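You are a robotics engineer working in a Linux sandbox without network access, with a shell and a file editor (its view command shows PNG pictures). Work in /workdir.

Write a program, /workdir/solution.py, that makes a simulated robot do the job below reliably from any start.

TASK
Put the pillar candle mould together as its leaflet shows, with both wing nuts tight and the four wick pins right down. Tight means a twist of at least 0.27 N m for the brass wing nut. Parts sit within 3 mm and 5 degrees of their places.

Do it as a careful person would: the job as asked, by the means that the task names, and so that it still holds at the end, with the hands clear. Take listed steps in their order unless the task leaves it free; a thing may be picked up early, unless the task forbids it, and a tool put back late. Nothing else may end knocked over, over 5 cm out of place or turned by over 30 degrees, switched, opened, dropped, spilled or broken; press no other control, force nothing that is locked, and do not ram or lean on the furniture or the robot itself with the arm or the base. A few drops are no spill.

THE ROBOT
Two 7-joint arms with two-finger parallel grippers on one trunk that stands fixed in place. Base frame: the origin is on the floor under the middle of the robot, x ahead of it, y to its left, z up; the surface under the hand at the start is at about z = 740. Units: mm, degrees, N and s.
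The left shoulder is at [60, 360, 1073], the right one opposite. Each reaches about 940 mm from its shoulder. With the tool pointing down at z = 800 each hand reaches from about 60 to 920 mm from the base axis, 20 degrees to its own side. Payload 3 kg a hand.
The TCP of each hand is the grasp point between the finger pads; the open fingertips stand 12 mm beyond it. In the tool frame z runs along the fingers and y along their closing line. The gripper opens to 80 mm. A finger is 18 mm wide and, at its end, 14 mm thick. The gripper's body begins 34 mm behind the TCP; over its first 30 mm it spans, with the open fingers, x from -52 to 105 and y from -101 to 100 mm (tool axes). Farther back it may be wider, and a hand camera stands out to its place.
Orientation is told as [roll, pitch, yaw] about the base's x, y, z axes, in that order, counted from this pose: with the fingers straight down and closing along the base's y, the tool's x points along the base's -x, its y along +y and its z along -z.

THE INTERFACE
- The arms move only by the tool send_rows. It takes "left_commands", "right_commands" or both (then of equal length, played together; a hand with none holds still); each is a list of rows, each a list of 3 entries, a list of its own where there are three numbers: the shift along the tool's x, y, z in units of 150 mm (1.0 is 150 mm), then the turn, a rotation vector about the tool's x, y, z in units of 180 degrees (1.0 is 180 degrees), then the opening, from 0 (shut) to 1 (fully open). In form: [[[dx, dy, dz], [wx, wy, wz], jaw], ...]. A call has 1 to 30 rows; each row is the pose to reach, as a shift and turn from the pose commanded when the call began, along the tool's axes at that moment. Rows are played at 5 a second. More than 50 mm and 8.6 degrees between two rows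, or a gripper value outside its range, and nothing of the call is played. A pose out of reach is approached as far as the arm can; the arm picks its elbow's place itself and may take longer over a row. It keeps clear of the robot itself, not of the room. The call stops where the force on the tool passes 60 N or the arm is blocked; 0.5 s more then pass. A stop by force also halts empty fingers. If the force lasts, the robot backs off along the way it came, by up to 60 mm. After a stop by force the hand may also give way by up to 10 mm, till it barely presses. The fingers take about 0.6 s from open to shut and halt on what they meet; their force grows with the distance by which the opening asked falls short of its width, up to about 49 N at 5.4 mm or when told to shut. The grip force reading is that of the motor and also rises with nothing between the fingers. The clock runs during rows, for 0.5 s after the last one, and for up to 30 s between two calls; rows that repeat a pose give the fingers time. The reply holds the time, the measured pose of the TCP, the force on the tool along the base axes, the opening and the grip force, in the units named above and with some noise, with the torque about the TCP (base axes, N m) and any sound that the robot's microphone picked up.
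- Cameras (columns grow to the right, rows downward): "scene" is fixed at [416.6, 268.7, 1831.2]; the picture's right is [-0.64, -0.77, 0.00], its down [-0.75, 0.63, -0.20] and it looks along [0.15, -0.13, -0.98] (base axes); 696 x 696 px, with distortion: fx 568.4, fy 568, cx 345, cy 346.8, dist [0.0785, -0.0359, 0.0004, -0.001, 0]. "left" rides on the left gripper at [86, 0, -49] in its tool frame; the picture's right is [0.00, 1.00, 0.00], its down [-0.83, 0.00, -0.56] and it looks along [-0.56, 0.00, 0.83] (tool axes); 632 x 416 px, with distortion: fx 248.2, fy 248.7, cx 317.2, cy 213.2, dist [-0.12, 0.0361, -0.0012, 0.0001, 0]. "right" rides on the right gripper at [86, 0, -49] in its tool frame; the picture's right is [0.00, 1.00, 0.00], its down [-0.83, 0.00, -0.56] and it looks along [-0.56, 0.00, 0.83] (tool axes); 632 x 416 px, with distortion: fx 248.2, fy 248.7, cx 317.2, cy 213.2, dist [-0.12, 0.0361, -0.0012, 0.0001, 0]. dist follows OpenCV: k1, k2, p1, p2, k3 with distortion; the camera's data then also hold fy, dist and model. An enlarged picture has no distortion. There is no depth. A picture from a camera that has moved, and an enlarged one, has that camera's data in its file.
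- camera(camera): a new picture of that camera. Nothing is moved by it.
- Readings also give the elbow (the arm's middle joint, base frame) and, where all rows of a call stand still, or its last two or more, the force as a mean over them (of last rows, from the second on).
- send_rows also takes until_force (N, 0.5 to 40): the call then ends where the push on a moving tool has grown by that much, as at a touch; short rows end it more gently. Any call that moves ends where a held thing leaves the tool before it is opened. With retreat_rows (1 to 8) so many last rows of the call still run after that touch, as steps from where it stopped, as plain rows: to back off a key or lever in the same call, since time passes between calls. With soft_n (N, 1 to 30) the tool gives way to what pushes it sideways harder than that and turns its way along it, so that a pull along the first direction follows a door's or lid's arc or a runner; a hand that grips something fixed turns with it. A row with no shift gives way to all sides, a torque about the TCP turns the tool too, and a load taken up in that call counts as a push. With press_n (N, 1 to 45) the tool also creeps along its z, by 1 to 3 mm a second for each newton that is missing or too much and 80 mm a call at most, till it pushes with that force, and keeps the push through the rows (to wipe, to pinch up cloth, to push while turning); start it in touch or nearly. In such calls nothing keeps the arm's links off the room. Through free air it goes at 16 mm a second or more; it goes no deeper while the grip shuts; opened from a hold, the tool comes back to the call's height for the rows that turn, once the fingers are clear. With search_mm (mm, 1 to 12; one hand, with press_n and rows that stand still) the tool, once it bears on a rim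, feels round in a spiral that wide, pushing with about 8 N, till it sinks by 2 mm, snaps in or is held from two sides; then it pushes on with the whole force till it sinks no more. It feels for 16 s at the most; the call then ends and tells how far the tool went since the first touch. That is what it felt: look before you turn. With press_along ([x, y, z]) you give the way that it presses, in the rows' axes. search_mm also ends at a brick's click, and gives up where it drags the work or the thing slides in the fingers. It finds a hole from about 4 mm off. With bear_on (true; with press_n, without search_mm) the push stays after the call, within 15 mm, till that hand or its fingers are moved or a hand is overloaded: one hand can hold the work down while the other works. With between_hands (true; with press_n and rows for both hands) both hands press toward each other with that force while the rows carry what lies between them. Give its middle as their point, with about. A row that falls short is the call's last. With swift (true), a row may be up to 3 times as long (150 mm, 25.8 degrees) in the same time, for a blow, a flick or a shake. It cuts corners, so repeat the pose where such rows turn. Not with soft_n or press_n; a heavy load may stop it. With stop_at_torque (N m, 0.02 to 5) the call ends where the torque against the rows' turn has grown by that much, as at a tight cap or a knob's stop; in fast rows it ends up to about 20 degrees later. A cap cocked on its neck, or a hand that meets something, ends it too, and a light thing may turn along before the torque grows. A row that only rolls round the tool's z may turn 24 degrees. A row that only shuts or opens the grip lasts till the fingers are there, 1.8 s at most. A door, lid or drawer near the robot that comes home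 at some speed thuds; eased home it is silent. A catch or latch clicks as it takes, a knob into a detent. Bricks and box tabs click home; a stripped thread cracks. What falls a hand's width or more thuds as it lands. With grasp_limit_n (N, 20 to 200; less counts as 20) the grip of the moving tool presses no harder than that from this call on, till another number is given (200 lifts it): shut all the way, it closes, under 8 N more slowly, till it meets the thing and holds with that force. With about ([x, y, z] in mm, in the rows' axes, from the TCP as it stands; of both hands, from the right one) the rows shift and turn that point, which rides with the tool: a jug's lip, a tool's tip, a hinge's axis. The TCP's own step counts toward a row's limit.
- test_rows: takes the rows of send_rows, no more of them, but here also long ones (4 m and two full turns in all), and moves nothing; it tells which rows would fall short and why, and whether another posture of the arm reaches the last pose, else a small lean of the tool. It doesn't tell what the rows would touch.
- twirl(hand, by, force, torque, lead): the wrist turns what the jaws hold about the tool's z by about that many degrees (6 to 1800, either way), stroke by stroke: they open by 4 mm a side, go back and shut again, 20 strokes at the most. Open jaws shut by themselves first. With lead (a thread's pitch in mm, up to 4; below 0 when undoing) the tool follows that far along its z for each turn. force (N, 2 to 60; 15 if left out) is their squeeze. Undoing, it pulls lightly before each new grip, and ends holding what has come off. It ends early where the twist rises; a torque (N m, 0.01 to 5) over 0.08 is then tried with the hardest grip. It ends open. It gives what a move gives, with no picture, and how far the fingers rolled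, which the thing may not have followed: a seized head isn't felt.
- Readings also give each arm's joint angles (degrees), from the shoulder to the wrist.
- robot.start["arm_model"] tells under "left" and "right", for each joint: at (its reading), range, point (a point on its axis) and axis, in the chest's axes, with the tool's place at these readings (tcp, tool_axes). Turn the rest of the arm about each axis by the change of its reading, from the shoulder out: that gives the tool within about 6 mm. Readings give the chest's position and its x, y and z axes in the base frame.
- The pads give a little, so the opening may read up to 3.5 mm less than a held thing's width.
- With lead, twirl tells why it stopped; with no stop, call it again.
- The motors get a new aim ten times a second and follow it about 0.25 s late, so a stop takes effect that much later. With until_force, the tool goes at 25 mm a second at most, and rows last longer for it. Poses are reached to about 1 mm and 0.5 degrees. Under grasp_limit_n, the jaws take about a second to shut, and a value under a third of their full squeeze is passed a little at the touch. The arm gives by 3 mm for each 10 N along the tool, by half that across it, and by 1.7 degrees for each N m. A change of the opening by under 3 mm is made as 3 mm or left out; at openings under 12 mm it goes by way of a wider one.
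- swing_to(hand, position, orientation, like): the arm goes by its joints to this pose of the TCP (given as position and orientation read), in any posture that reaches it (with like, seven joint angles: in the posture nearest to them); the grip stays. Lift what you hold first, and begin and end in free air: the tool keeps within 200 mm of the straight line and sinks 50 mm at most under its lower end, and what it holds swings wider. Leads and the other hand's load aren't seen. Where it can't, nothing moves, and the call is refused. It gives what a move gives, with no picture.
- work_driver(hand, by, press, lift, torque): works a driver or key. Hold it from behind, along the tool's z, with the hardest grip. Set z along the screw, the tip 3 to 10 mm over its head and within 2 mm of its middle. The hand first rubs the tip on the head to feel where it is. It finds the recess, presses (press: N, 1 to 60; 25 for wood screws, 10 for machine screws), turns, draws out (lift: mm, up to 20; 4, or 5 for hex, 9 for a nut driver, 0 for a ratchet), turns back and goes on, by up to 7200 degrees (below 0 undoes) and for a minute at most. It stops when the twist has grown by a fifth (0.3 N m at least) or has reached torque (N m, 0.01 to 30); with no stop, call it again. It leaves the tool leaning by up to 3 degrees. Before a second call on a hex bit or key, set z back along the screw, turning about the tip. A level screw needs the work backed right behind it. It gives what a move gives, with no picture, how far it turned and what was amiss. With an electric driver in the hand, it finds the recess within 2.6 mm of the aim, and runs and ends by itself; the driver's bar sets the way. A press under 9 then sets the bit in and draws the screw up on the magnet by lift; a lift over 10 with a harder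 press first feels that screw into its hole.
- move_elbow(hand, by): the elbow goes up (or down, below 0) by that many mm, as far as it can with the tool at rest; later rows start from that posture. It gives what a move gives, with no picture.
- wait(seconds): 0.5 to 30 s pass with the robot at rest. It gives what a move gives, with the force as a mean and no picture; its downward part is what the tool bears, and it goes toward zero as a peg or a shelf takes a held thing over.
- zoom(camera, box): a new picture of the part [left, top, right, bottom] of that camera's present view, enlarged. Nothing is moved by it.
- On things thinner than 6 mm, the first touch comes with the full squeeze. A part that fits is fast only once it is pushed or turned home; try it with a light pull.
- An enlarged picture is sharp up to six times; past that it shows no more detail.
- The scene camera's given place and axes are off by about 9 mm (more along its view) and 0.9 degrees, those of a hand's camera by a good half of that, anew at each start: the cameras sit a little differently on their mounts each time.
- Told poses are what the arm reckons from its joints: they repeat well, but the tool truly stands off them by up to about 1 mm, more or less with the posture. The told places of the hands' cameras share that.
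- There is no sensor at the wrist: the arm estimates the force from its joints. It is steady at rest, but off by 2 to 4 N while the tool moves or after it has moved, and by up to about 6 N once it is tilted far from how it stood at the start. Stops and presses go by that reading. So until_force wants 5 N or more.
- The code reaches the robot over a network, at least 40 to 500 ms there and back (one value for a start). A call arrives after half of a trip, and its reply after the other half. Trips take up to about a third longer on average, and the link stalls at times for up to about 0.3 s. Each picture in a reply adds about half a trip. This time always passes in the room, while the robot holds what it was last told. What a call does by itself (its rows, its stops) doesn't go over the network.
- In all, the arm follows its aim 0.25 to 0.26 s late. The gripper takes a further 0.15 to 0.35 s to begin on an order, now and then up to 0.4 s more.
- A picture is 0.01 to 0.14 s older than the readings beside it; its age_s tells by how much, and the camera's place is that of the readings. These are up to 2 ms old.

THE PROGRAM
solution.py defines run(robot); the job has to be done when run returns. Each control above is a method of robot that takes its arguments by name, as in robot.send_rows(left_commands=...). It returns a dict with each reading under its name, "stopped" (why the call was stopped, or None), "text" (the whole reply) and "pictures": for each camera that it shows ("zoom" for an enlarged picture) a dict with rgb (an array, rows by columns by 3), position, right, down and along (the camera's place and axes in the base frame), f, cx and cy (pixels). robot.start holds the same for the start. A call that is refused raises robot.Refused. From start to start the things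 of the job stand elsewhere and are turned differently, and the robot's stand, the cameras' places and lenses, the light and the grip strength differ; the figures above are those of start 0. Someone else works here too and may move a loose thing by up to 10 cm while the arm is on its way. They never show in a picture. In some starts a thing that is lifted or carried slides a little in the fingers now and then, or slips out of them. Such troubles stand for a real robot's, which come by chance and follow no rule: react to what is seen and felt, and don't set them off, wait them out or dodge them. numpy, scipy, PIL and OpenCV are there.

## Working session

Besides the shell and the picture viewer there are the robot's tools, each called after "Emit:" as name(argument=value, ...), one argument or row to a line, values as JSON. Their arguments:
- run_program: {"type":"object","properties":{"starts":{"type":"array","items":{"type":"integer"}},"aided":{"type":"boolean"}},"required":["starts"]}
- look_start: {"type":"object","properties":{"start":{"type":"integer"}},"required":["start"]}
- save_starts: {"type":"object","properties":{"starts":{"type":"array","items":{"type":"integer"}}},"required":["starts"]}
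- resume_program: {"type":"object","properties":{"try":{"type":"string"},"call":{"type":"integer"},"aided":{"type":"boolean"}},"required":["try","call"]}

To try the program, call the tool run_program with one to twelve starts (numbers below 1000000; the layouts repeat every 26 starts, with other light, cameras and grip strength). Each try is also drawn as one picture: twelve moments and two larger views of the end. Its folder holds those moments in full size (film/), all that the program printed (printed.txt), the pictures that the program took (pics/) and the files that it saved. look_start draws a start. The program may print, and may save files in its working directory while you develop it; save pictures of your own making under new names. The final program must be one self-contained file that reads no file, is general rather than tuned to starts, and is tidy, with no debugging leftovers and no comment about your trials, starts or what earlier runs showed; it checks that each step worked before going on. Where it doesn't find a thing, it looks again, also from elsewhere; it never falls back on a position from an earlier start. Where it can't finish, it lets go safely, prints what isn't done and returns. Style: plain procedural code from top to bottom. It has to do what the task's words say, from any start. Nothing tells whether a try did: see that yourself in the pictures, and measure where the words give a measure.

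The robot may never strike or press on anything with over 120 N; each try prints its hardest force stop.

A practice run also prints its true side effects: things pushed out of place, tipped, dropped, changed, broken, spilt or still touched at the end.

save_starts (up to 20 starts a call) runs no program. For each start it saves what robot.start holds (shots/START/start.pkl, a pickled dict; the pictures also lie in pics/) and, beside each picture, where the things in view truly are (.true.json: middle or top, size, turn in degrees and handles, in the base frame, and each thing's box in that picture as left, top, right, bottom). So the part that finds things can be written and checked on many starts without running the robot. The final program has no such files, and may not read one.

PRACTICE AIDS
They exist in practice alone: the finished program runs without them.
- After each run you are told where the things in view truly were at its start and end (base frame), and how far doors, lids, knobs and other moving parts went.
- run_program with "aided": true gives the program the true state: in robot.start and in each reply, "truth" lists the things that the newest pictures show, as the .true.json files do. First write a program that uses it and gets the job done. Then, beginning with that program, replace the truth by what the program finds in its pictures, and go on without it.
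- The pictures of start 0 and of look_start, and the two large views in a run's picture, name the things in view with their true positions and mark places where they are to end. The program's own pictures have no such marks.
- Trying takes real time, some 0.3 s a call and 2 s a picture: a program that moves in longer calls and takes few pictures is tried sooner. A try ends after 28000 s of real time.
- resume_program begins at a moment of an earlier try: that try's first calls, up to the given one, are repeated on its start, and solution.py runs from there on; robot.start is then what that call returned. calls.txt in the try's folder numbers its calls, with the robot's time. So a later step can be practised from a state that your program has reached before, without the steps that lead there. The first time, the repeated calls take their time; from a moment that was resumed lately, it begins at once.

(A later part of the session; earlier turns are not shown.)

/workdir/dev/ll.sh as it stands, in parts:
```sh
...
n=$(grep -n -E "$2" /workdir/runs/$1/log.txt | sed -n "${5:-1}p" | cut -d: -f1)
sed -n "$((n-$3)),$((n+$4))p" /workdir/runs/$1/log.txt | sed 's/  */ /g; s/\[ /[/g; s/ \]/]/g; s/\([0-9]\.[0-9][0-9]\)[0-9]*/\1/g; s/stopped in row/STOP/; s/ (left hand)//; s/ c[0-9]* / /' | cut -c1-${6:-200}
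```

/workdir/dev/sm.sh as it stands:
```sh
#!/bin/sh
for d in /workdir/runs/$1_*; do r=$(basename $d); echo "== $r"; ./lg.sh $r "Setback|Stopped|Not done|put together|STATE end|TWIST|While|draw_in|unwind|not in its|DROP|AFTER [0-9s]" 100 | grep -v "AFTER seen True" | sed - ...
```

```bash
cd /workdir/dev; ./sm.sh 053 2>/dev/null; grep -c "leant on" ../runs/053_*/log.txt; cat lg.sh; grep -v "^    [lr] " ../runs/053_start38/log.txt | cut -c1-200 | head -70
```

```text
== 053_start30
!grip on the nut failed;draw nut 645 220;draw nut 641 -133;T0.0@113;T1.24@109;T0.78@-79;T1.22@109;T0.87@-80;The mould is put together.;end t1444.5;A-2:0.65;A-3:0.42; T3250 c
== 053_start33
T0.9@92;T1.2@-73;T0.73@93;T0.91@-74;The mould is put together.;end t1163.6;A-3:0.66;A-1:1.03; T3041 c
== 053_start34
!grip on the plug failed;T0.94@96;T0.65@-14;T0.94@92;T1.23@-14;draw guide 893 -174;The mould is put together.;end t1486.1;A-2:0.46;A-2:0.49; T3315 c
== 053_start37
!stopped in row 5 (left hand): the held thing left the tool; the;2 unwind left;T0.84@21;T0.56@-66;T0.87@19;T0.82@-69;draw guide 864 -30;The mould is put together.;end t1853.0;A-1:0.84;AFTER seen False [-5.47 -1. -0.2] 64.57 62.06;A1:0.67; T4008 c
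== 053_start38
!grip on the plug failed;!stopped in row 1 (left hand): the held thing left the tool; the;unwind left;!grip on the plug failed;!stopped in row 5 (left hand): the held thing left the tool; the;!grip on the plug failed;!stopped in row 4 (left hand): the held thing left the tool; the;!grip on the plug failed;!stopped in row 4 (left hand): the held thing left the tool; the;Not done: plug, plug, plug, plug, tube, tube, tube, tube, plate, nut, nut, guide, guide, guide, guid;end t397.0; T395 c
== 053_start40
!nut is not seen on its rod;T1.27@6;T1.10@-113;T0.88@3;T0.77@-111;!guide for the pin is not in its place;A guide is not in its place.;!pin is not where it was;The mould is put together.;end t1559.2;A-1:0.96;A-2:0.49; T3485 c
== 053_start41
!grip on the plug failed;draw plug 934 419;draw plug 940 420;draw plug 941 421;2 draw plug 939 424;draw plug 939 423;draw plug 937 425;draw plug 938 425;draw plug 939 423;draw plug 940 424;!plug cannot be taken up;draw plug 940 422;draw plug 936 422;draw plug 927 425;T0.87@93;T0.94@-68;T0.94@92;T0.41@-71;T0.64@-73;draw guide 888 -137;The mould is put together.;end t2200.2;A-2:0.76;A-2:0.54; T4078 c
== 053_start52
T0.37@117;T0.94@74;T-0.01@-22;T0.58@-33;T0.79@74;T0.57@-37;!grip on the guide failed;The mould is put together.;end t1297.0;A-1:1.18;A-1:1.42; T3785 c
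../runs/053_start30/log.txt:0
../runs/053_start33/log.txt:0
../runs/053_start34/log.txt:0
../runs/053_start37/log.txt:0
../runs/053_start38/log.txt:0
../runs/053_start40/log.txt:0
../runs/053_start41/log.txt:0
../runs/053_start52/log.txt:0
#!/bin/sh
# lg.sh run [pattern] : condensed log
grep -v '^    [lr] ' /workdir/runs/$1/log.txt | grep -E "${2:-.}" | sed 's/  */ /g; s/\[ /[/g; s/ \]/]/g; s/\([0-9]\.[0-9][0-9]\)[0-9]*/\1/g' | cut -c1-${3:-150}
SCORE stand 0.8072157502174377
SCORE leaflet holder plate 0.9068627450980392 1.207338809967041 0.7830873727798462
SCORE plug [(1.0, [452.0, 550.0]), (1.0, [544.0, 509.0]), (0.94, [638.0, 529.0]), (0.66, [880.0, 636.0])]
SCORE tube [(1.0, [444.0, 406.0]), (0.67, [580.0, 603.0]), (0.67, [738.0, 592.0]), (0.67, [804.0, 591.0])]
SCORE nut [(1.0, [522.0, 355.0]), (1.0, [559.0, 214.0]), (0.52, [560.0, -23.0])]
SCORE guide [(0.99, [488.0, 191.0]), (0.98, [757.0, 97.0]), (0.98, [511.0, 285.0]), (0.97, [577.0, 105.0]), (0.22, [1058.0, 319.0])]
calibrate_right 
  fit stand v17 q0.99 n235 d[ -2.95   3.38 -16.3 ] r[ 0.26 -0.42 -0.  ]
  fit stand v18 q0.96 n273 d[ -2.94   3.35 -15.87] r[ 0.47 -0.49 -0.03]
  fit stand v19 q0.98 n131 d[  7.54  -0.88 -15.52] r[-0.17 -0.37 -0.05]
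  fit stand v20 q0.92 n281 d[  7.95   0.01 -15.94] r[-0.19 -0.03 -0.08]
search nut@[521.81 355.46 746.  ]
examine nut@[521.81 355.46 746.  ] [521.81 355.46 752.57]
  recognise nut v[21, 22] at [521.81 355.46 752.57]
EXAMINE nut 0.7472527472527473 [525.47 355.67 753.67] 90.0538137372575
search nut@[558.6  213.61 746.  ]
examine nut@[558.6  213.61 746.  ] [558.6  213.61 752.57]
  recognise nut v[23, 24] at [558.6  213.61 752.57]
EXAMINE nut 0.797752808988764 [561.2  211.82 753.37] 90.4508575450382
STATE plug t127.6
=== plug -81.0 t127.6 T139
pick plug@[451.81 550.39 746.  ] namespace(hand='left', position=array([4
  fit plug v25 q0.93 n147 d[-0.1   0.72 -0.05] r[ 0.05 -0.03  1.51]
Setback: the grip on the plug failed
clear_hand left
Setback: the arm stopped on its way: stopped in row 1 (left hand): the held thing left the tool; the commanded pose is now the measured one
clear_hand left
clear_hand right
look_at_mould 
  fit stand v26 q0.98 n501 d[ 0.02  0.06 -0.02] r[-0.   -0.   -0.05]
  fit stand v26 q0.98 n501 d[ 0.   -0.   -0.02] r[-0. -0. -0.]
audit_loose_parts 
search plug@[451.72 551.1  745.95]
examine plug@[451.72 551.1  745.95] [451.71 551.09 759.65]
  recognise plug v[33, 34] at [451.71 551.09 759.65]
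EXAMINE plug 0.9788359788359788 [452.19 550.27 759.6 ] 1.8143957220373514
audit_mould [namespace(hand='left', lens={'position'
STATE plug t198.8
=== plug -81.0 t198.8 T212
pick plug@[451.8  550.46 746.  ] namespace(hand='left', position=array([4
unwind left
  fit plug v35 q0.94 n148 d[-0.12  0.32 -0.02] r[-0.    0.06  1.09]
Setback: the grip on the plug failed
clear_hand left
Setback: the arm stopped on its way: stopped in row 5 (left hand): the held thing left the tool; the commanded pose is now the measured one
clear_hand left
clear_hand right
look_at_mould 
  fit stand v36 q0.98 n505 d[ 0.03  0.11 -0.01] r[-0.   -0.   -0.01]
  fit stand v36 q0.98 n503 d[-0.    0.01 -0.01] r[-0. -0.  0.]
audit_loose_parts 
search plug@[451.67 550.77 745.98]
examine plug@[451.67 550.77 745.98] [451.69 550.78 759.68]
  recognise plug v[43, 44] at [451.69 550.78 759.68]
EXAMINE plug 0.9836065573770492 [541.9  620.61 754.23] 179.2598243819572
audit_mould [namespace(hand='left', lens={'position'
STATE plug t284.4
=== plug -81.0 t284.4 T291
pick plug@[544.18 508.97 746.  ] namespace(hand='left', position=array([5
  fit plug v45 q0.84 n150 d[ 0.07  0.62 -0.14] r[0.   0.03 1.11]
Setback: the grip on the plug failed
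clear_hand left
Setback: the arm stopped on its way: stopped in row 4 (left hand): the held thing left the tool; the commanded pose is now the measured one
clear_hand left
clear_hand right
look_at_mould 
  fit stand v46 q0.98 n501 d[-0.   -0.11 -0.02] r[-0. -0.  0.]
  fit stand v46 q0.98 n502 d[-0.    0.   -0.02] r[-0. -0. -0.]
audit_loose_parts 
search plug@[544.25 509.59 745.86]
```

```bash
cd /workdir/dev; for s in 38 34 41; do echo == $s; grep -B4 -A5 -m1 "grip on the plug failed" ../runs/053_start$s/log.txt | sed 's/  */ /g; s/ q\[[^]]*\]//' | cut -c1-230; done; echo; for d in ../runs/05[23]_* ../runs/049_*; do [ -f $d/log.txt ] && echo $(basename $d) $(awk '/^=== tube/{exit} /grasp_limit_n/{print}' $d/log.txt | grep -o " o[0-9.]* g[0-9.]*" | tr '\n' ' '); done
```

```text
== 38
 fit plug v25 q0.93 n147 d[-0.1 0.72 -0.05] r[ 0.05 -0.03 1.51]
 l 2r e[ 0.49 -0.19 0.25] p[452.2 550.9 789.7] a[-139.1 0.1 0.1] F[0.7 0.6 0.7] Tz0.09 o59.1 g0.1 E-21 t136.9 T146 c18 {"left joints allow a turn about the tool's z of": [90.0, -330.0]}
 l 5r e[-0.21 -0.49 -0.05] p[451.5 550.6 764.4] a[-139. 0.1 0.1] F[-1.1 2. 1. ] Tz0.18 o59.1 g0.0 E-21 t138.8 T147 c18 {'until_force': 10} {"left joints allow a turn about the tool's z of": [90.0, -330.0]}
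 l 3r e[-0.22 -0.29 -0.03] p[451.4 550.6 764.4] a[-139. 0.1 0.1] F[-0.9 2.4 0.8] Tz0.16 o28.3 g46.2 E-21 t141.1 T150 c18 {'grasp_limit_n': 200} {"left joints allow a turn about the tool's z of": [90.0, -330.0]}
Setback: the grip on the plug failed
clear_hand left
 l 3r e[ 0.4 -0.1 -0.7] p[451.8 550.4 763.8] a[-139.1 -0.2 -0.2] F[-0.3 0.4 0.8] Tz0.12 o37.5 g8.9 E-19 t144.8 T156 c18 {"left joints allow a turn about the tool's z of": [90.0, -330.0]}
 l 9r e[ 0.3 -0.1 -136.4] p[451.7 550.4 779.6] a[-139.1 0. -0.2] F[-0.6 0.7 1.4] Tz-0.12 o35.3 g10.8 E-19 t145.5 T157 c18 stopped in row 1 (left hand): the held thing left the tool; the commanded p {"left joints allow a turn about
Setback: the arm stopped on its way: stopped in row 1 (left hand): the held thing left the tool; the commanded pose is now the measured one
clear_hand left
== 34
 fit plug v28 q0.90 n143 d[0.4 1.08 0.14] r[-0. 0.06 -1.72]
 l 2r e[0.06 0.05 0.06] p[833.9 348.9 784.1] a[4.1 0. 0. ] F[-1.1 1.7 1.3] Tz-0.11 o59.9 g0.2 E-10 t150.5 T150 c19 {"left joints allow a turn about the tool's z of": [230.0, -130.0]}
 l 5r e[0.26 0.35 0.26] p[834.1 349.2 759.3] a[ 4.1 -0.1 0. ] F[-0.4 1.7 2. ] Tz-0.01 o59.9 g0.2 E-9 t152.3 T151 c19 {'until_force': 10} {"left joints allow a turn about the tool's z of": [230.0, -130.0]}
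 l 3r e[0.16 0.11 0.06] p[834.1 349.1 759.2] a[ 4.1 -0.1 0. ] F[-0.2 1.6 2. ] Tz-0.01 o0.0 g28.9 E-10 t154.4 T153 c19 {'grasp_limit_n': 200} {"left joints allow a turn about the tool's z of": [230.0, -130.0]}
Setback: the grip on the plug failed
clear_hand left
 l 3r e[0. 0. 0.] p[834.1 349.1 759.2] a[ 4.1 -0.1 0. ] F[-0.3 1.7 2. ] Tz-0.02 o8.1 g0.1 E-10 t156.9 T155 c19 {"left joints allow a turn about the tool's z of": [230.0, -130.0]}
 l 9r e[-0.1 -0.3 0. ] p[834. 348.8 910.4] a[ 4.1 -0.1 0. ] F[0.1 1.1 0.3] Tz0.01 o8.1 g0.0 E-10 t159.4 T156 c19 {"left joints allow a turn about the tool's z of": [230.0, -130.0]}
clear_hand right
 r 3r e[0. 0. 0.] p[ 378.5 -519.1 1100.2] a[-0.1 0.2 -0.1] F[ 0. -1. 1.7] Tz0.24 o79.9 g0.1 E33 t161.8 T159 c19 {"right joints allow a turn about the tool's z of": [200.0, -240.0]}
== 41
 fit plug v28 q0.91 n152 d[1.06 1.08 0.06] r[0.04 0.03 0.34]
 l 2r e[0.01 0.07 0.34] p[608. 346.2 793.5] a[-56.7 0. 0.3] F[-1.3 -1.1 -1.1] Tz0.3 o59.9 g0.0 E-53 t146.0 T156 c18 {"left joints allow a turn about the tool's z of": [190.0, -210.0]}
 l 5r e[ 0.21 -0.13 -0.16] p[608.2 346. 768. ] a[-56.7 -0. 0.3] F[ 0.3 -0.3 -0.7] Tz0.16 o59.9 g0.0 E-54 t147.8 T157 c18 {'until_force': 10} {"left joints allow a turn about the tool's z of": [190.0, -220.0]}
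 l 3r e[ 0.23 -0.18 0.11] p[608.3 345.9 768.2] a[-56.3 -0. 0.3] F[-0.3 -0.4 -0.8] Tz0.25 o0.0 g29.8 E-54 t149.8 T159 c18 {'grasp_limit_n': 200} {"left joints allow a turn about the tool's z of": [190.0, -220.0]}
Setback: the grip on the plug failed
clear_hand left
 l 3r e[0. 0. 0.] p[608.3 345.9 768.2] a[-56.3 -0. 0.3] F[-0.2 -0.5 -0.7] Tz0.27 o8.1 g0.0 E-54 t152.6 T160 c18 {"left joints allow a turn about the tool's z of": [190.0, -220.0]}
 l 9r e[-0.5 -0.1 0.2] p[607.8 345.8 919.8] a[-56.4 -0.1 0.2] F[-0.4 0. -0.4] Tz0.24 o8.1 g0.0 E-31 t155.0 T162 c18 {"left joints allow a turn about the tool's z of": [150.0, -210.0]}
clear_hand right
 r 3r e[0. 0. 0.] p[ 381.5 -520.1 1101. ] a[ 0.2 -0.1 0.2] F[ 0.5 -2.2 -0.4] Tz0.08 o79.9 g0.0 E37 t157.3 T163 c18 {"right joints allow a turn about the tool's z of": [200.0, -240.0]}

052_start9 o39.7 g51.3 o39.7 g48.6 o40.9 g46.9 o40.9 g49.0 o38.9 g19.1
053_start30 o40.3 g67.1 o40.5 g64.2 o41.4 g66.6 o40.9 g67.5 o0.0 g46.6
053_start33 o32.6 g41.6 o33.3 g39.5 o33.0 g39.6 o34.2 g36.6 o39.0 g20.2 o39.0 g20.8
053_start34 o33.3 g36.7 o0.0 g28.9 o32.2 g40.0 o32.9 g38.2 o33.7 g35.9 o38.9 g19.5 o38.9 g19.2
053_start37 o37.1 g30.3 o36.7 g30.2 o37.7 g25.6 o36.7 g30.5 o39.1 g18.1 o39.1 g17.9
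053_start38 o28.3 g46.2 o26.9 g59.1 o27.4 g53.5 o27.7 g52.4
053_start40 o38.6 g35.8 o38.6 g34.3 o39.0 g34.6 o39.4 g35.3 o39.0 g17.9 o39.0 g17.8
053_start41 o35.1 g49.6 o0.0 g29.8 o35.1 g46.3 o35.1 g48.5 o42.9 g50.2 o34.8 g47.4 o36.3 g45.7 o38.9 g15.9 o38.9 g18.2
053_start52 o36.3 g45.9 o37.1 g44.5 o37.3 g43.1 o37.0 g42.7 o39.0 g17.0
049_start0 o32.7 g46.4 o33.2 g46.1 o34.0 g45.0 o32.7 g46.3 o33.8 g48.3 o32.7 g48.1 o32.9 g43.8 o38.9 g18.1 o38.9 g18.7
049_start1 o40.2 g27.6 o38.8 g32.0 o37.8 g32.1 o39.2 g28.9 o37.8 g31.9 o38.8 g32.5 o38.5 g32.8 o38.8 g19.5 o38.8 g19.9
049_start10 o36.1 g40.8 o36.9 g41.6 o37.2 g39.0 o37.2 g40.7 o37.2 g38.9 o36.5 g40.1 o37.6 g41.5 o38.8 g20.3 o38.8 g20.4
049_start11 o38.1 g52.2 o39.5 g49.1 o38.9 g49.8 o38.1 g50.8 o38.9 g19.6 o38.9 g15.7
049_start13 o34.3 g55.2 o33.0 g57.9 o33.3 g54.6 o32.8 g58.5 o33.8 g58.7 o32.8 g57.1 o34.6 g52.3 o39.0 g15.8
049_start15 o37.8 g58.8 o38.4 g49.3 o38.9 g55.4 o38.1 g59.0 o38.9 g15.5 o38.9 g17.2
049_start2 o35.7 g48.0 o36.0 g50.9 o36.2 g52.5 o34.7 g52.1 o39.0 g15.7 o39.0 g15.6
049_start3 o41.3 g37.5 o42.1 g36.2 o41.8 g36.5 o40.7 g36.6 o38.0 g18.3
049_start5 o38.1 g56.0 o37.6 g59.5 o37.6 g64.9 o36.7 g65.2 o38.3 g54.7 o38.9 g17.8 o38.9 g17.1
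049_start6 o30.3 g63.2 o32.0 g58.0 o31.3 g57.0 o31.3 g60.6 o39.1 g17.5 o39.1 g17.0
049_start8 o39.0 g55.8 o39.3 g55.4 o39.6 g55.1 o39.3 g55.9 o39.0 g16.3 o39.0 g16.9
049_start9 o39.7 g50.0 o40.6 g46.1 o40.6 g51.4 o40.3 g49.0 o40.3 g49.4 o40.3 g50.0 o40.3 g51.0 o41.2 g50.4 o40.0 g50.4 o38.9 g19.8
```

```bash
cd /workdir/dev; cat di.py; python3 di.py 053 | cut -c1-220; grep -n "force on the tool" ../runs/053_start4[01]/log.txt | sed 's/  */ /g; s/ q\[[^]]*\]//' | cut -c1-260
```

```text
import glob,re,sys,numpy as np
np.set_printoptions(precision=0,suppress=True)
num=lambda s:np.array([float(x) for x in s.split()])
for f in sorted(glob.glob(f'/workdir/runs/{sys.argv[1]}*/log.txt')):
    L=open(f).read().split('\n')
    for i,l in enumerate(L):
        m=re.match(r'draw_in (\w+)@\[([^]]*)\]',l)
        if not m: continue
        p=num(m[2]); out=''
        for j in range(i+1,min(i+90,len(L))):
            if L[j].startswith(('draw_in','pick')): break
            if "'until_force': 25" in L[j] and not out:
                g=lambda k,c:num(re.search(' '+c+r'\[([^]]*)\]',L[k])[1])
                k=j
                while "'until_force': 25" in L[k+1]: k+=1
                out=f"{L[j][4]} {'drag' if 'stopped' in L[j-2] else 'push'} att{g(j,'a')} off{(g(j-1,'p')-p)} stroke{(g(k,'p')-g(j-1,'p'))[:2]} Fz {g(j-1,'F')[2]} {g(k,'F')[2]} free {g(k+1,'F')[2] if ' F[' in L[k+1] else ''}"
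            m2=re.match(r'EXAMINE \w+ ([0-9.]+) \[([^]]*)\] ([0-9.]+)',L[j])
            if m2 and out and float(m2[1])>0.6: out+=f" moved{(num(m2[2])-p)[:2]} lean {float(m2[3]):.0f}"; break
        if out: print(f.split('/')[-2],m[1],p[:2],re.sub(' +',' ',out))
../runs/053_start40/log.txt:20: l 21r e[-0.4 -0.3 29.25] p[678.7 317.8 857.2] a[-0. 0.2 0. ] F[-0.8 -0.3 -0.8] Tz0.23 o0.0 g28.3 E-45 t43.9 T50 c3 {'until_force': 7} stopped in row 11 (left hand): the force on the tool changed by as much as {"left joints allow
../runs/053_start40/log.txt:80: l 7r e[ 0.84 -0. 4.45] p[676.9 271.8 762.9] a[-77.3 -0. 0.1] F[-1.2 -1.3 -1.7] Tz0.04 o38.6 g36.0 E-9 t131.7 T153 c19 {'until_force': 8} stopped in row 7 (left hand): the force on the tool changed by as much as w {"left joints a
../runs/053_start40/log.txt:102: l 7r e[ 0.17 -0.21 4.59] p[673. 217. 763.2] a[-70.2 -0.2 0.1] F[ 0.2 -1.7 -0.9] Tz0.12 o38.6 g34.3 E-9 t152.7 T181 c19 {'until_force': 8} stopped in row 7 (left hand): the force on the tool changed by as much as w {"left joints
../runs/053_start40/log.txt:124: l 7r e[ 0.27 -0.2 4.5 ] p[669.4 163.4 763.2] a[-68.8 0.5 -0.7] F[-2.1 -0.7 0.1] Tz0.17 o39.0 g34.0 E-10 t176.9 T218 c20 {'until_force': 8} stopped in row 7 (left hand): the force on the tool changed by as much as w {"left joint
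../runs/053_start40/log.txt:146: l 7r e[ 0.42 -0.2 4.13] p[666.1 108.9 762.6] a[64.6 -0.6 0.3] F[-0.3 -0.5 -0.3] Tz0.14 o39.4 g35.7 E-47 t204.0 T254 c20 {'until_force': 8} stopped in row 7 (left hand): the force on the tool changed by as much as w {"left joint
../runs/053_start40/log.txt:163: l 5r e[-0.55 -0.21 -0.42] p[512.1 222. 745.2] a[-196.7 0.1 0.1] F[-0.7 -0.7 -0.4] Tz0.11 o39.0 g17.7 E90 t226.7 T281 c21 {'until_force': 8} stopped in row 5 (left hand): the force on the tool changed by as much as w {"left join
../runs/053_start40/log.txt:212: l 9r e[ 0.27 -0.1 5.18] p[676.4 269.5 815. ] a[72.6 -0.4 0.1] F[-1.8 -1.5 -0.3] Tz0.1 o43.7 g36.0 E-18 t289.4 T355 c30 {'until_force': 8} stopped in row 8 (left hand): the force on the tool changed by as much as w {"left joints
../runs/053_start40/log.txt:221: l 10r e[ 0.05 -0.26 8.6 ] p[677. 271.1 838.8] a[77. -0.1 -0.1] F[-1.1 -1.6 0. ] Tz0.1 o27.7 g0.0 E-19 t299.0 T366 c30 {'until_force': 10} stopped in row 8 (left hand): the force on the tool changed by as much as w {"left joints
../runs/053_start40/log.txt:265: l 9r e[0.32 0.19 5.34] p[673.1 217. 816. ] a[91.7 -0.4 -0.2] F[-1.3 -1. 0. ] Tz0.2 o43.3 g36.2 E5 t354.0 T428 c35 {'until_force': 8} stopped in row 9 (left hand): the force on the tool changed by as much as w {"left joints allo
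../runs/053_start40/log.txt:274: l 10r e[0.82 0.09 8.6 ] p[673.9 217.1 838.8] a[82. 0.2 -0.2] F[-1.3 -1.1 0.2] Tz0.04 o28.5 g0.4 E9 t365.1 T443 c35 {'until_force': 10} stopped in row 9 (left hand): the force on the tool changed by as much as w {"left joints al
../runs/053_start40/log.txt:295: l 9r e[-0.07 -0.2 5.08] p[669.2 162.6 815.6] a[81.2 -0.1 0.1] F[-1.1 -0.8 0.3] Tz0.18 o42.9 g35.7 E11 t385.4 T472 c36 {'until_force': 8} stopped in row 9 (left hand): the force on the tool changed by as much as w {"left joints 
../runs/053_start40/log.txt:304: l 10r e[ 0.34 -0.95 8.6 ] p[669.9 161.8 838.8] a[77.1 -0.1 0.1] F[-2.2 -1. 0.9] Tz0.18 o27.7 g0.1 E11 t394.8 T484 c36 {'until_force': 10} stopped in row 8 (left hand): the force on the tool changed by as much as w {"left joints
../runs/053_start40/log.txt:346: l 9r e[ 1.19 -0.12 11.67] p[667. 108.8 822. ] a[-79.3 0.1 0. ] F[-1.5 -3.1 -2.1] Tz0.11 o43.7 g36.0 E78 t447.0 T543 c38 {'until_force': 8} stopped in row 6 (left hand): the force on the tool changed by as much as w {"left joint
../runs/053_start40/log.txt:353: l 9r e[ 0.2 -0.12 11.95] p[666.1 108.7 822.2] a[-79.8 -0.9 0.4] F[-2.3 -1.6 -0.9] Tz0.09 o43.7 g36.0 E82 t451.1 T552 c38 {'until_force': 8} stopped in row 5 (left hand): the force on the tool changed by as much as w {"left join
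../runs/053_start40/log.txt:360: l 9r e[ 0.22 0.5 11.24] p[666.3 108.4 821.5] a[-79.8 -0.9 0.4] F[-1.3 -2.5 -1.4] Tz0.08 o43.7 g36.0 E81 t455.5 T561 c38 {'until_force': 8} stopped in row 6 (left hand): the force on the tool changed by as much as w {"left joint
../runs/053_start40/log.txt:367: l 9r e[ 0.28 -0.51 5.2 ] p[666. 109.2 815.4] a[-79.5 -1.6 0.1] F[-1.5 -1.2 0.1] Tz-0.02 o43.7 g35.4 E82 t460.3 T572 c38 {'until_force': 8} stopped in row 9 (left hand): the force on the tool changed by as much as w {"left joint
../runs/053_start40/log.txt:376: l 10r e[0.94 0.35 8.7 ] p[666.9 108.7 838.9] a[-77.5 -0.2 0.1] F[-1.4 -0.6 -0.8] Tz0.18 o28.5 g0.0 E75 t469.7 T585 c38 {'until_force': 10} stopped in row 9 (left hand): the force on the tool changed by as much as w {"left joint
../runs/053_start40/log.txt:421: l 6r e[-0.16 0.12 5.34] p[678.7 317.3 860.1] a[66.2 0.5 0.1] F[ 0.5 -0.7 -2.3] Tz0.21 o38.6 g35.7 E37 t516.5 T649 c39 {'until_force': 8} stopped in row 4 (left hand): the force on the tool changed by as much as w {"left joints 
../runs/053_start40/log.txt:666: r 20r e[-0.08 0.33 -0.39] p[660.1 63. 852.7] a[105.8 -0.1 0.1] F[0.2 0. 0.8] Tz0.05 o19.9 g0.0 E-72 t845.5 T1574 c45 {'stop_at_torque': 0.42, 'grasp_limit_n': 35} stopped in row 11 (left hand): the force on the tool passed its 
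../runs/053_start40/log.txt:815: l 8r e[ 0.36 -0.5 5.42] p[673.4 269.6 849.7] a[-119.1 -0.1 0.3] F[-1.9 -0.7 -1.2] Tz0.19 o37.1 g35.5 E49 t1030.2 T2622 c47 {'until_force': 8} stopped in row 8 (left hand): the force on the tool changed by as much as w {"left jo
../runs/053_start40/log.txt:836: l 7r e[ 0.47 -0.05 5.52] p[669.9 216.2 849.4] a[-118.1 -0.5 0.4] F[-1.6 -0.4 -0.8] Tz0.2 o36.7 g35.9 E54 t1051.8 T2655 c48 {'until_force': 8} stopped in row 7 (left hand): the force on the tool changed by as much as w {"left jo
../runs/053_start40/log.txt:857: l 7r e[0.17 0.18 5.51] p[666.6 163. 849.2] a[-62.8 -0.9 0.1] F[-1.6 -1.2 -2.1] Tz0.2 o35.9 g36.1 E41 t1072.8 T2686 c48 {'until_force': 8} stopped in row 7 (left hand): the force on the tool changed by as much as w {"left joints
../runs/053_start40/log.txt:878: l 7r e[ 0.43 -0.29 5.35] p[663. 108.9 849.2] a[76.6 -0.3 0. ] F[-1.4 -1.5 -2.2] Tz0.25 o37.1 g35.7 E-18 t1095.1 T2716 c49 {'until_force': 8} stopped in row 7 (left hand): the force on the tool changed by as much as w {"left joi
../runs/053_start40/log.txt:909: l 19r e[0.39 0.04 8.7 ] p[673.5 270.1 872.9] a[56.9 0.1 0.1] F[-1.4 -1.7 -0.2] Tz0.11 o0.0 g28.4 E-14 t1129.6 T2786 c50 {'until_force': 10} stopped in row 18 (left hand): the force on the tool changed by as much as {"left joint
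../runs/053_start40/log.txt:1008: l 8r e[-0.26 -0.1 5.44] p[669.5 215.6 849.6] a[-100.1 -0.4 0.1] F[-0.2 -1.1 -0.9] Tz0.3 o35.9 g35.6 E52 t1244.3 T2918 c58 {'until_force': 8} stopped in row 8 (left hand): the force on the tool changed by as much as w {"left jo
../runs/053_start40/log.txt:1116: l 19r e[0.47 0.17 8.5 ] p[670.3 216.7 872.7] a[-48.3 0.2 0.1] F[-0.2 -2.1 -2.1] Tz0.18 o0.0 g27.7 E-66 t1404.0 T3127 c89 {'until_force': 10} stopped in row 18 (left hand): the force on the tool changed by as much as {"left joi
../runs/053_start40/log.txt:1152: l 19r e[0.63 0.35 8.7 ] p[667.6 162.7 872.9] a[-132.8 0. 0.2] F[-0.6 -1.4 -0.8] Tz0.15 o0.0 g28.1 E-54 t1450.8 T3218 c89 {'until_force': 10} stopped in row 18 (left hand): the force on the tool changed by as much as {"left joi
../runs/053_start40/log.txt:1207: l 19r e[ 0.24 -0.63 8.3 ] p[663.3 108.4 872.5] a[-57.6 0.1 0.2] F[-2.2 -0.5 -2.1] Tz0.14 o0.0 g27.9 E-117 t1523.2 T3341 c95 {'until_force': 10} stopped in row 18 (left hand): the force on the tool changed by as much as {"left 
../runs/053_start41/log.txt:20: l 21r e[ 0.03 0.12 26.7 ] p[643.3 273.7 874.6] a[-0. 0. 0.] F[-1. 0.5 -0.1] Tz0.11 o0.0 g24.6 E-24 t46.0 T47 c3 {'until_force': 7} stopped in row 12 (left hand): the force on the tool changed by as much as {"left joints allow a 
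../runs/053_start41/log.txt:83: l 7r e[0.68 0.02 4.79] p[641.8 227.1 779.5] a[-76.1 -0.2 -0.1] F[ 0.6 -0.3 -1.3] Tz0.28 o35.1 g49.5 E-45 t137.1 T145 c18 {'until_force': 8} stopped in row 7 (left hand): the force on the tool changed by as much as w {"left joint
../runs/053_start41/log.txt:147: l 7r e[ 0.91 -0.01 4.92] p[640.1 171.8 779.6] a[51. -0.4 0.6] F[-1.3 -1. -0.6] Tz0.22 o35.1 g46.0 E-76 t226.0 T236 c25 {'until_force': 8} stopped in row 7 (left hand): the force on the tool changed by as much as w {"left joints
../runs/053_start41/log.txt:170: l 7r e[ 0.71 -0.87 7.07] p[640.3 118.6 782.6] a[-115.7 0.1 -0.3] F[-1.2 0.9 -0.4] Tz0.28 o35.1 g48.2 E-19 t258.8 T273 c25 {'until_force': 8} stopped in row 6 (left hand): the force on the tool changed by as much as w {"left joi
../runs/053_start41/log.txt:172: l 8r e[-0.9 0.1 13.6] p[639.4 118.7 780.2] a[-115.7 0.2 -0.3] F[-3. 1.1 1.5] Tz0.23 o35.1 g48.3 E-20 t260.3 T276 c25 {'until_force': 25} stopped in row 5 (left hand): the force on the tool passed its limit at 60 {"left joints a
../runs/053_start41/log.txt:195: l 10r e[ 0.41 0.19 16.34] p[937.3 418.7 786.8] a[64.9 0. 36.1] F[-0.3 -0.6 0.3] Tz0.42 o0.0 g38.7 E0 t307.0 T326 c38 {'until_force': 7} stopped in row 6 (left hand): the force on the tool changed by as much as w {"left joints a
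../runs/053_start41/log.txt:223: l 10r e[ 0.9 0.19 11.44] p[938.7 421. 782.5] a[56.9 -9.1 35.9] F[-0.3 -1. -2.2] Tz0.31 o0.0 g38.5 E-1 t368.8 T383 c47 {'until_force': 7} stopped in row 8 (left hand): the force on the tool changed by as much as w {"left joints 
../runs/053_start41/log.txt:225: l 21r e[ 47.47 -17.75 6.64] p[913.5 428.6 786.3] a[57. -9.3 36.4] F[-0.5 0.4 -1.9] Tz0.23 o0.0 g38.6 E-18 t372.2 T387 c47 {'until_force': 15} stopped in row 9 (left hand): the force on the tool changed by as much as w {"left jo
../runs/053_start41/log.txt:252: l 10r e[ 1.08 0.99 14.79] p[935.5 423.5 785.3] a[65.5 -0.1 35.9] F[-0.2 1.1 -0.6] Tz0.34 o0.0 g38.7 E-1 t424.2 T432 c56 {'until_force': 7} stopped in row 7 (left hand): the force on the tool changed by as much as w {"left joint
../runs/053_start41/log.txt:281: l 10r e[ 1.08 1. 14.81] p[935.7 423.6 785.3] a[65. -0.1 36. ] F[-1.1 -0.4 -0.9] Tz0.35 o0.0 g36.2 E-0 t481.7 T486 c64 {'until_force': 7} stopped in row 7 (left hand): the force on the tool changed by as much as w {"left joints 
../runs/053_start41/log.txt:309: l 10r e[ 0.58 0.18 11.08] p[936.7 423.5 782.2] a[57.3 -9.1 36. ] F[ 0.4 1.2 -0.1] Tz0.31 o0.0 g37.5 E-5 t538.6 T536 c73 {'until_force': 7} stopped in row 8 (left hand): the force on the tool changed by as much as w {"left joint
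../runs/053_start41/log.txt:311: l 21r e[ 57.25 -22.02 9.93] p[921.6 426.8 789.3] a[57.3 -9.7 37.1] F[-1.5 -0.2 3.7] Tz0.28 o0.0 g37.4 E-25 t541.6 T539 c73 {'until_force': 15} stopped in row 7 (left hand): the force on the tool changed by as much as w {"left j
../runs/053_start41/log.txt:338: l 10r e[ 0.95 -0.11 15.69] p[934.1 423.4 786.2] a[65.2 0. 35.9] F[-1.3 0.5 -0.6] Tz0.25 o0.0 g38.5 E-5 t594.0 T584 c81 {'until_force': 7} stopped in row 7 (left hand): the force on the tool changed by as much as w {"left joints
../runs/053_start41/log.txt:368: l 10r e[ 0.64 -0.03 16.03] p[934.7 422.6 786.5] a[65.4 -0. 35.9] F[-0.9 -0.1 0.5] Tz0.31 o0.0 g34.6 E-3 t652.9 T633 c89 {'until_force': 7} stopped in row 6 (left hand): the force on the tool changed by as much as w {"left joint
../runs/053_start41/log.txt:398: l 10r e[ 0.2 0.1 11.63] p[935.9 422.6 782.8] a[57.1 -8.9 36. ] F[ 0.3 -1. -0.1] Tz0.3 o0.0 g35.3 E-7 t711.6 T679 c97 {'until_force': 7} stopped in row 8 (left hand): the force on the tool changed by as much as w {"left joints a
../runs/053_start41/log.txt:400: l 21r e[ 48.06 -17.84 6.38] p[912. 430.2 786.3] a[57.1 -9.3 36.7] F[-2. -0.3 -1.6] Tz0.32 o0.0 g35.5 E-27 t715.1 T682 c97 {'until_force': 15} stopped in row 9 (left hand): the force on the tool changed by as much as w {"left jo
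../runs/053_start41/log.txt:427: l 10r e[ 0.76 -0.06 16. ] p[936.3 421.8 786.5] a[65.2 -0.1 36. ] F[-1. -0.2 -1.7] Tz0.27 o0.0 g34.9 E-2 t766.3 T723 c105 {'until_force': 7} stopped in row 6 (left hand): the force on the tool changed by as much as w {"left join
../runs/053_start41/log.txt:488: l 10r e[ 0.46 0.5 11.16] p[937.7 422.7 782.3] a[57.1 -9.1 36.3] F[ 0. 0.7 -0.3] Tz0.32 o0.0 g39.0 E-5 t867.4 T806 c117 {'until_force': 7} stopped in row 9 (left hand): the force on the tool changed by as much as w {"left joints
../runs/053_start41/log.txt:490: l 21r e[ 58.73 -22.65 8.26] p[924.2 425.1 787.7] a[57.1 -9.7 36.8] F[ 0.3 -1.6 0.5] Tz0.27 o0.0 g38.7 E-25 t870.3 T809 c117 {'until_force': 15} stopped in row 6 (left hand): the force on the tool changed by as much as w {"left 
../runs/053_start41/log.txt:517: l 10r e[ 1.4 -0.25 11.58] p[934.1 421.2 782.7] a[49.1 -8.9 36. ] F[-1.7 -0.7 -0.3] Tz0.36 o0.0 g39.2 E3 t926.2 T853 c126 {'until_force': 7} stopped in row 8 (left hand): the force on the tool changed by as much as w {"left join
../runs/053_start41/log.txt:519: l 12r e[19.78 1.04 8.9 ] p[912.5 423.6 788.6] a[ 49.4 -10. 37. ] F[ 0.8 -0.7 3.1] Tz0.34 o0.0 g38.2 E-10 t929.5 T857 c126 {'until_force': 15} stopped in row 8 (left hand): the force on the tool changed by as much as w {"left jo
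../runs/053_start41/log.txt:545: l 10r e[ 0.39 0.07 13.01] p[932.5 425.2 784.2] a[49.4 -9. 36. ] F[-1.5 -1.9 0.8] Tz0.44 o0.0 g38.7 E1 t983.8 T902 c135 {'until_force': 7} stopped in row 8 (left hand): the force on the tool changed by as much as w {"left joints
../runs/053_start41/log.txt:547: l 12r e[13.38 -0.64 4.3 ] p[905.5 425.6 785.5] a[49.5 -9.8 36.7] F[-0.4 -1.1 -0.9] Tz0.16 o0.0 g38.7 E-14 t987.4 T906 c135 {'until_force': 15} stopped in row 10 (left hand): the force on the tool changed by as much as {"left jo
../runs/053_start41/log.txt:613: l 7r e[ 0.73 -0.2 4.74] p[637.2 63.5 780. ] a[72. -0.5 0. ] F[-0.7 0.1 0.8] Tz0.21 o35.5 g44.0 E-157 t1086.0 T1004 c140 {'until_force': 8} stopped in row 7 (left hand): the force on the tool changed by as much as w {"left joint
../runs/053_start41/log.txt:656: l 6r e[ 0.13 -0.36 0.16] p[450.1 119.7 764.3] a[-181.3 -9.8 0. ] F[-0.5 -0.4 1. ] Tz0.16 o38.9 g18.4 E99 t1152.0 T1067 c146 {'until_force': 8} stopped in row 6 (left hand): the force on the tool changed by as much as w {"left j
../runs/053_start41/log.txt:683: l 9r e[0.11 0.35 5.97] p[643. 228.1 833.4] a[-105.8 -1.2 -0.2] F[ 0.4 0.5 -1. ] Tz0.12 o43.3 g50.0 E54 t1183.5 T1099 c149 {'until_force': 8} stopped in row 7 (left hand): the force on the tool changed by as much as w {"left joi
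../runs/053_start41/log.txt:692: l 10r e[ 0.05 -0.86 8.6 ] p[642. 225.5 856.2] a[-107.8 -0.1 -0.2] F[-0.7 0.1 -0.6] Tz0.11 o28.1 g0.0 E51 t1193.4 T1107 c149 {'until_force': 10} stopped in row 7 (left hand): the force on the tool changed by as much as w {"left 
../runs/053_start41/log.txt:737: l 9r e[0.28 0.03 5.75] p[639.8 172.8 833. ] a[-62.8 0. -0.1] F[ 0.1 0.8 -1.9] Tz0.21 o42.5 g50.1 E93 t1251.1 T1163 c154 {'until_force': 8} stopped in row 9 (left hand): the force on the tool changed by as much as w {"left joint
../runs/053_start41/log.txt:746: l 10r e[0.39 0.18 8.6 ] p[640.8 171.9 856.2] a[-62.8 0. 0. ] F[-1.2 -1.2 0.3] Tz0.12 o27.8 g0.2 E88 t1260.5 T1174 c155 {'until_force': 10} stopped in row 9 (left hand): the force on the tool changed by as much as w {"left joint
../runs/053_start41/log.txt:767: l 9r e[ 0.37 -0.23 5.8 ] p[638.6 119.4 832.9] a[-67.7 -0.3 -0.1] F[-0.9 0.9 -0.1] Tz0.19 o43.3 g49.5 E106 t1279.5 T1198 c155 {'until_force': 8} stopped in row 8 (left hand): the force on the tool changed by as much as w {"left 
../runs/053_start41/log.txt:776: l 10r e[ 0.49 -0.35 8.4 ] p[640. 118.3 856. ] a[-67.7 0.1 0. ] F[-0.6 -0.6 1.1] Tz0.15 o28.5 g0.0 E101 t1289.6 T1210 c155 {'until_force': 10} stopped in row 8 (left hand): the force on the tool changed by as much as w {"left jo
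../runs/053_start41/log.txt:797: l 9r e[-0.24 0.01 5.76] p[636.8 62.9 833.1] a[-90. -0.5 -0.2] F[ 0.2 0.7 -0.5] Tz0.25 o43.3 g50.4 E113 t1311.5 T1236 c155 {'until_force': 8} stopped in row 7 (left hand): the force on the tool changed by as much as w {"left joi
../runs/053_start41/log.txt:806: l 10r e[ 0.7 -0.17 8.7 ] p[637.6 63.4 856.3] a[-92.2 -0.1 0.1] F[0. 1.2 0.3] Tz0.21 o28.1 g0.3 E110 t1321.2 T1249 c155 {'until_force': 10} stopped in row 9 (left hand): the force on the tool changed by as much as w {"left joint
../runs/053_start41/log.txt:850: l 6r e[-0.58 0.66 5.16] p[642.3 274.1 876.3] a[61.8 0.1 0.1] F[ 0.2 0.5 -1.4] Tz0.17 o38.5 g49.7 E27 t1364.9 T1308 c156 {'until_force': 8} stopped in row 4 (left hand): the force on the tool changed by as much as w {"left joint
../runs/053_start41/log.txt:948: l 6r e[0.44 0.77 4.84] p[636.3 18.6 875.5] a[39.7 -0.6 0.1] F[-0.9 1. -0.7] Tz0.26 o38.5 g50.2 E32 t1491.1 T1571 c157 {'until_force': 8} stopped in row 4 (left hand): the force on the tool changed by as much as w {"left joints 
../runs/053_start41/log.txt:1215: l 7r e[ 0.24 -0.67 6.02] p[640.8 226.4 867.2] a[62.1 -0.5 -0.2] F[-0.7 1.1 0.6] Tz0.1 o35.9 g49.7 E-20 t1851.3 T3494 c161 {'until_force': 8} stopped in row 6 (left hand): the force on the tool changed by as much as w {"left jo
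../runs/053_start41/log.txt:1236: l 8r e[ 0.74 -0.38 6.31] p[639.7 172.4 867.3] a[63.1 -0.3 0. ] F[-1.8 0.5 -0.3] Tz0.1 o35.9 g50.2 E-19 t1870.9 T3523 c162 {'until_force': 8} stopped in row 8 (left hand): the force on the tool changed by as much as w {"left jo
../runs/053_start41/log.txt:1257: l 8r e[ 0.58 -0.6 6.21] p[637.9 118.2 866.7] a[64.1 -0.5 0. ] F[ 0.7 0.4 -0.4] Tz0.11 o35.9 g49.9 E-18 t1892.2 T3556 c162 {'until_force': 8} stopped in row 8 (left hand): the force on the tool changed by as much as w {"left jo
../runs/053_start41/log.txt:1276: r 10r e[ 1.07 0.36 11.55] p[ 889.9 -131.7 780.6] a[186.2 22. 28.8] F[ 0.6 -1.6 1.7] Tz0.34 o0.0 g13.9 E-48 t1935.6 T3598 c171 {'until_force': 7} stopped in row 9 (right hand): the force on the tool changed by as much as {"righ
../runs/053_start41/log.txt:1326: l 7r e[ 0.53 -0.29 6.18] p[636. 64.9 867.1] a[60.1 -0.6 -0.2] F[-0.5 -0.3 -1.7] Tz0.13 o36.6 g49.9 E-25 t2016.2 T3679 c176 {'until_force': 8} stopped in row 7 (left hand): the force on the tool changed by as much as w {"left j
../runs/053_start41/log.txt:1359: l 19r e[ 0.27 -0.21 8.6 ] p[641.2 226.5 890.2] a[42.1 -0.1 0.1] F[ 0.8 -0.7 -0.5] Tz0.08 o0.0 g38.3 E-25 t2052.9 T3752 c176 {'until_force': 10} stopped in row 18 (left hand): the force on the tool changed by as much as {"left 
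../runs/053_start41/log.txt:1390: l 19r e[ 0.48 -0.24 8.6 ] p[640.4 172.9 890.2] a[ 7.3 0. -0.2] F[-0.4 1.7 -0.2] Tz0.12 o0.0 g38.9 E-14 t2088.0 T3811 c177 {'until_force': 10} stopped in row 18 (left hand): the force on the tool changed by as much as {"left jo
../runs/053_start41/log.txt:1421: l 19r e[ 0.96 -0.14 8.3 ] p[638.9 118.5 889.9] a[-7.7 0.1 0.1] F[ 0.6 -0.1 -0.4] Tz0.09 o0.0 g38.9 E-1 t2124.3 T3895 c177 {'until_force': 10} stopped in row 18 (left hand): the force on the tool changed by as much as {"left jo
../runs/053_start41/log.txt:1455: l 19r e[-0.06 -0.25 8.2 ] p[635.9 65.1 889.8] a[-132. 0. 0.] F[-1.2 1.5 -1.2] Tz-0.01 o0.0 g38.5 E27 t2168.8 T3958 c178 {'until_force': 10} stopped in row 18 (left hand): the force on the tool changed by as much as {"left join
```

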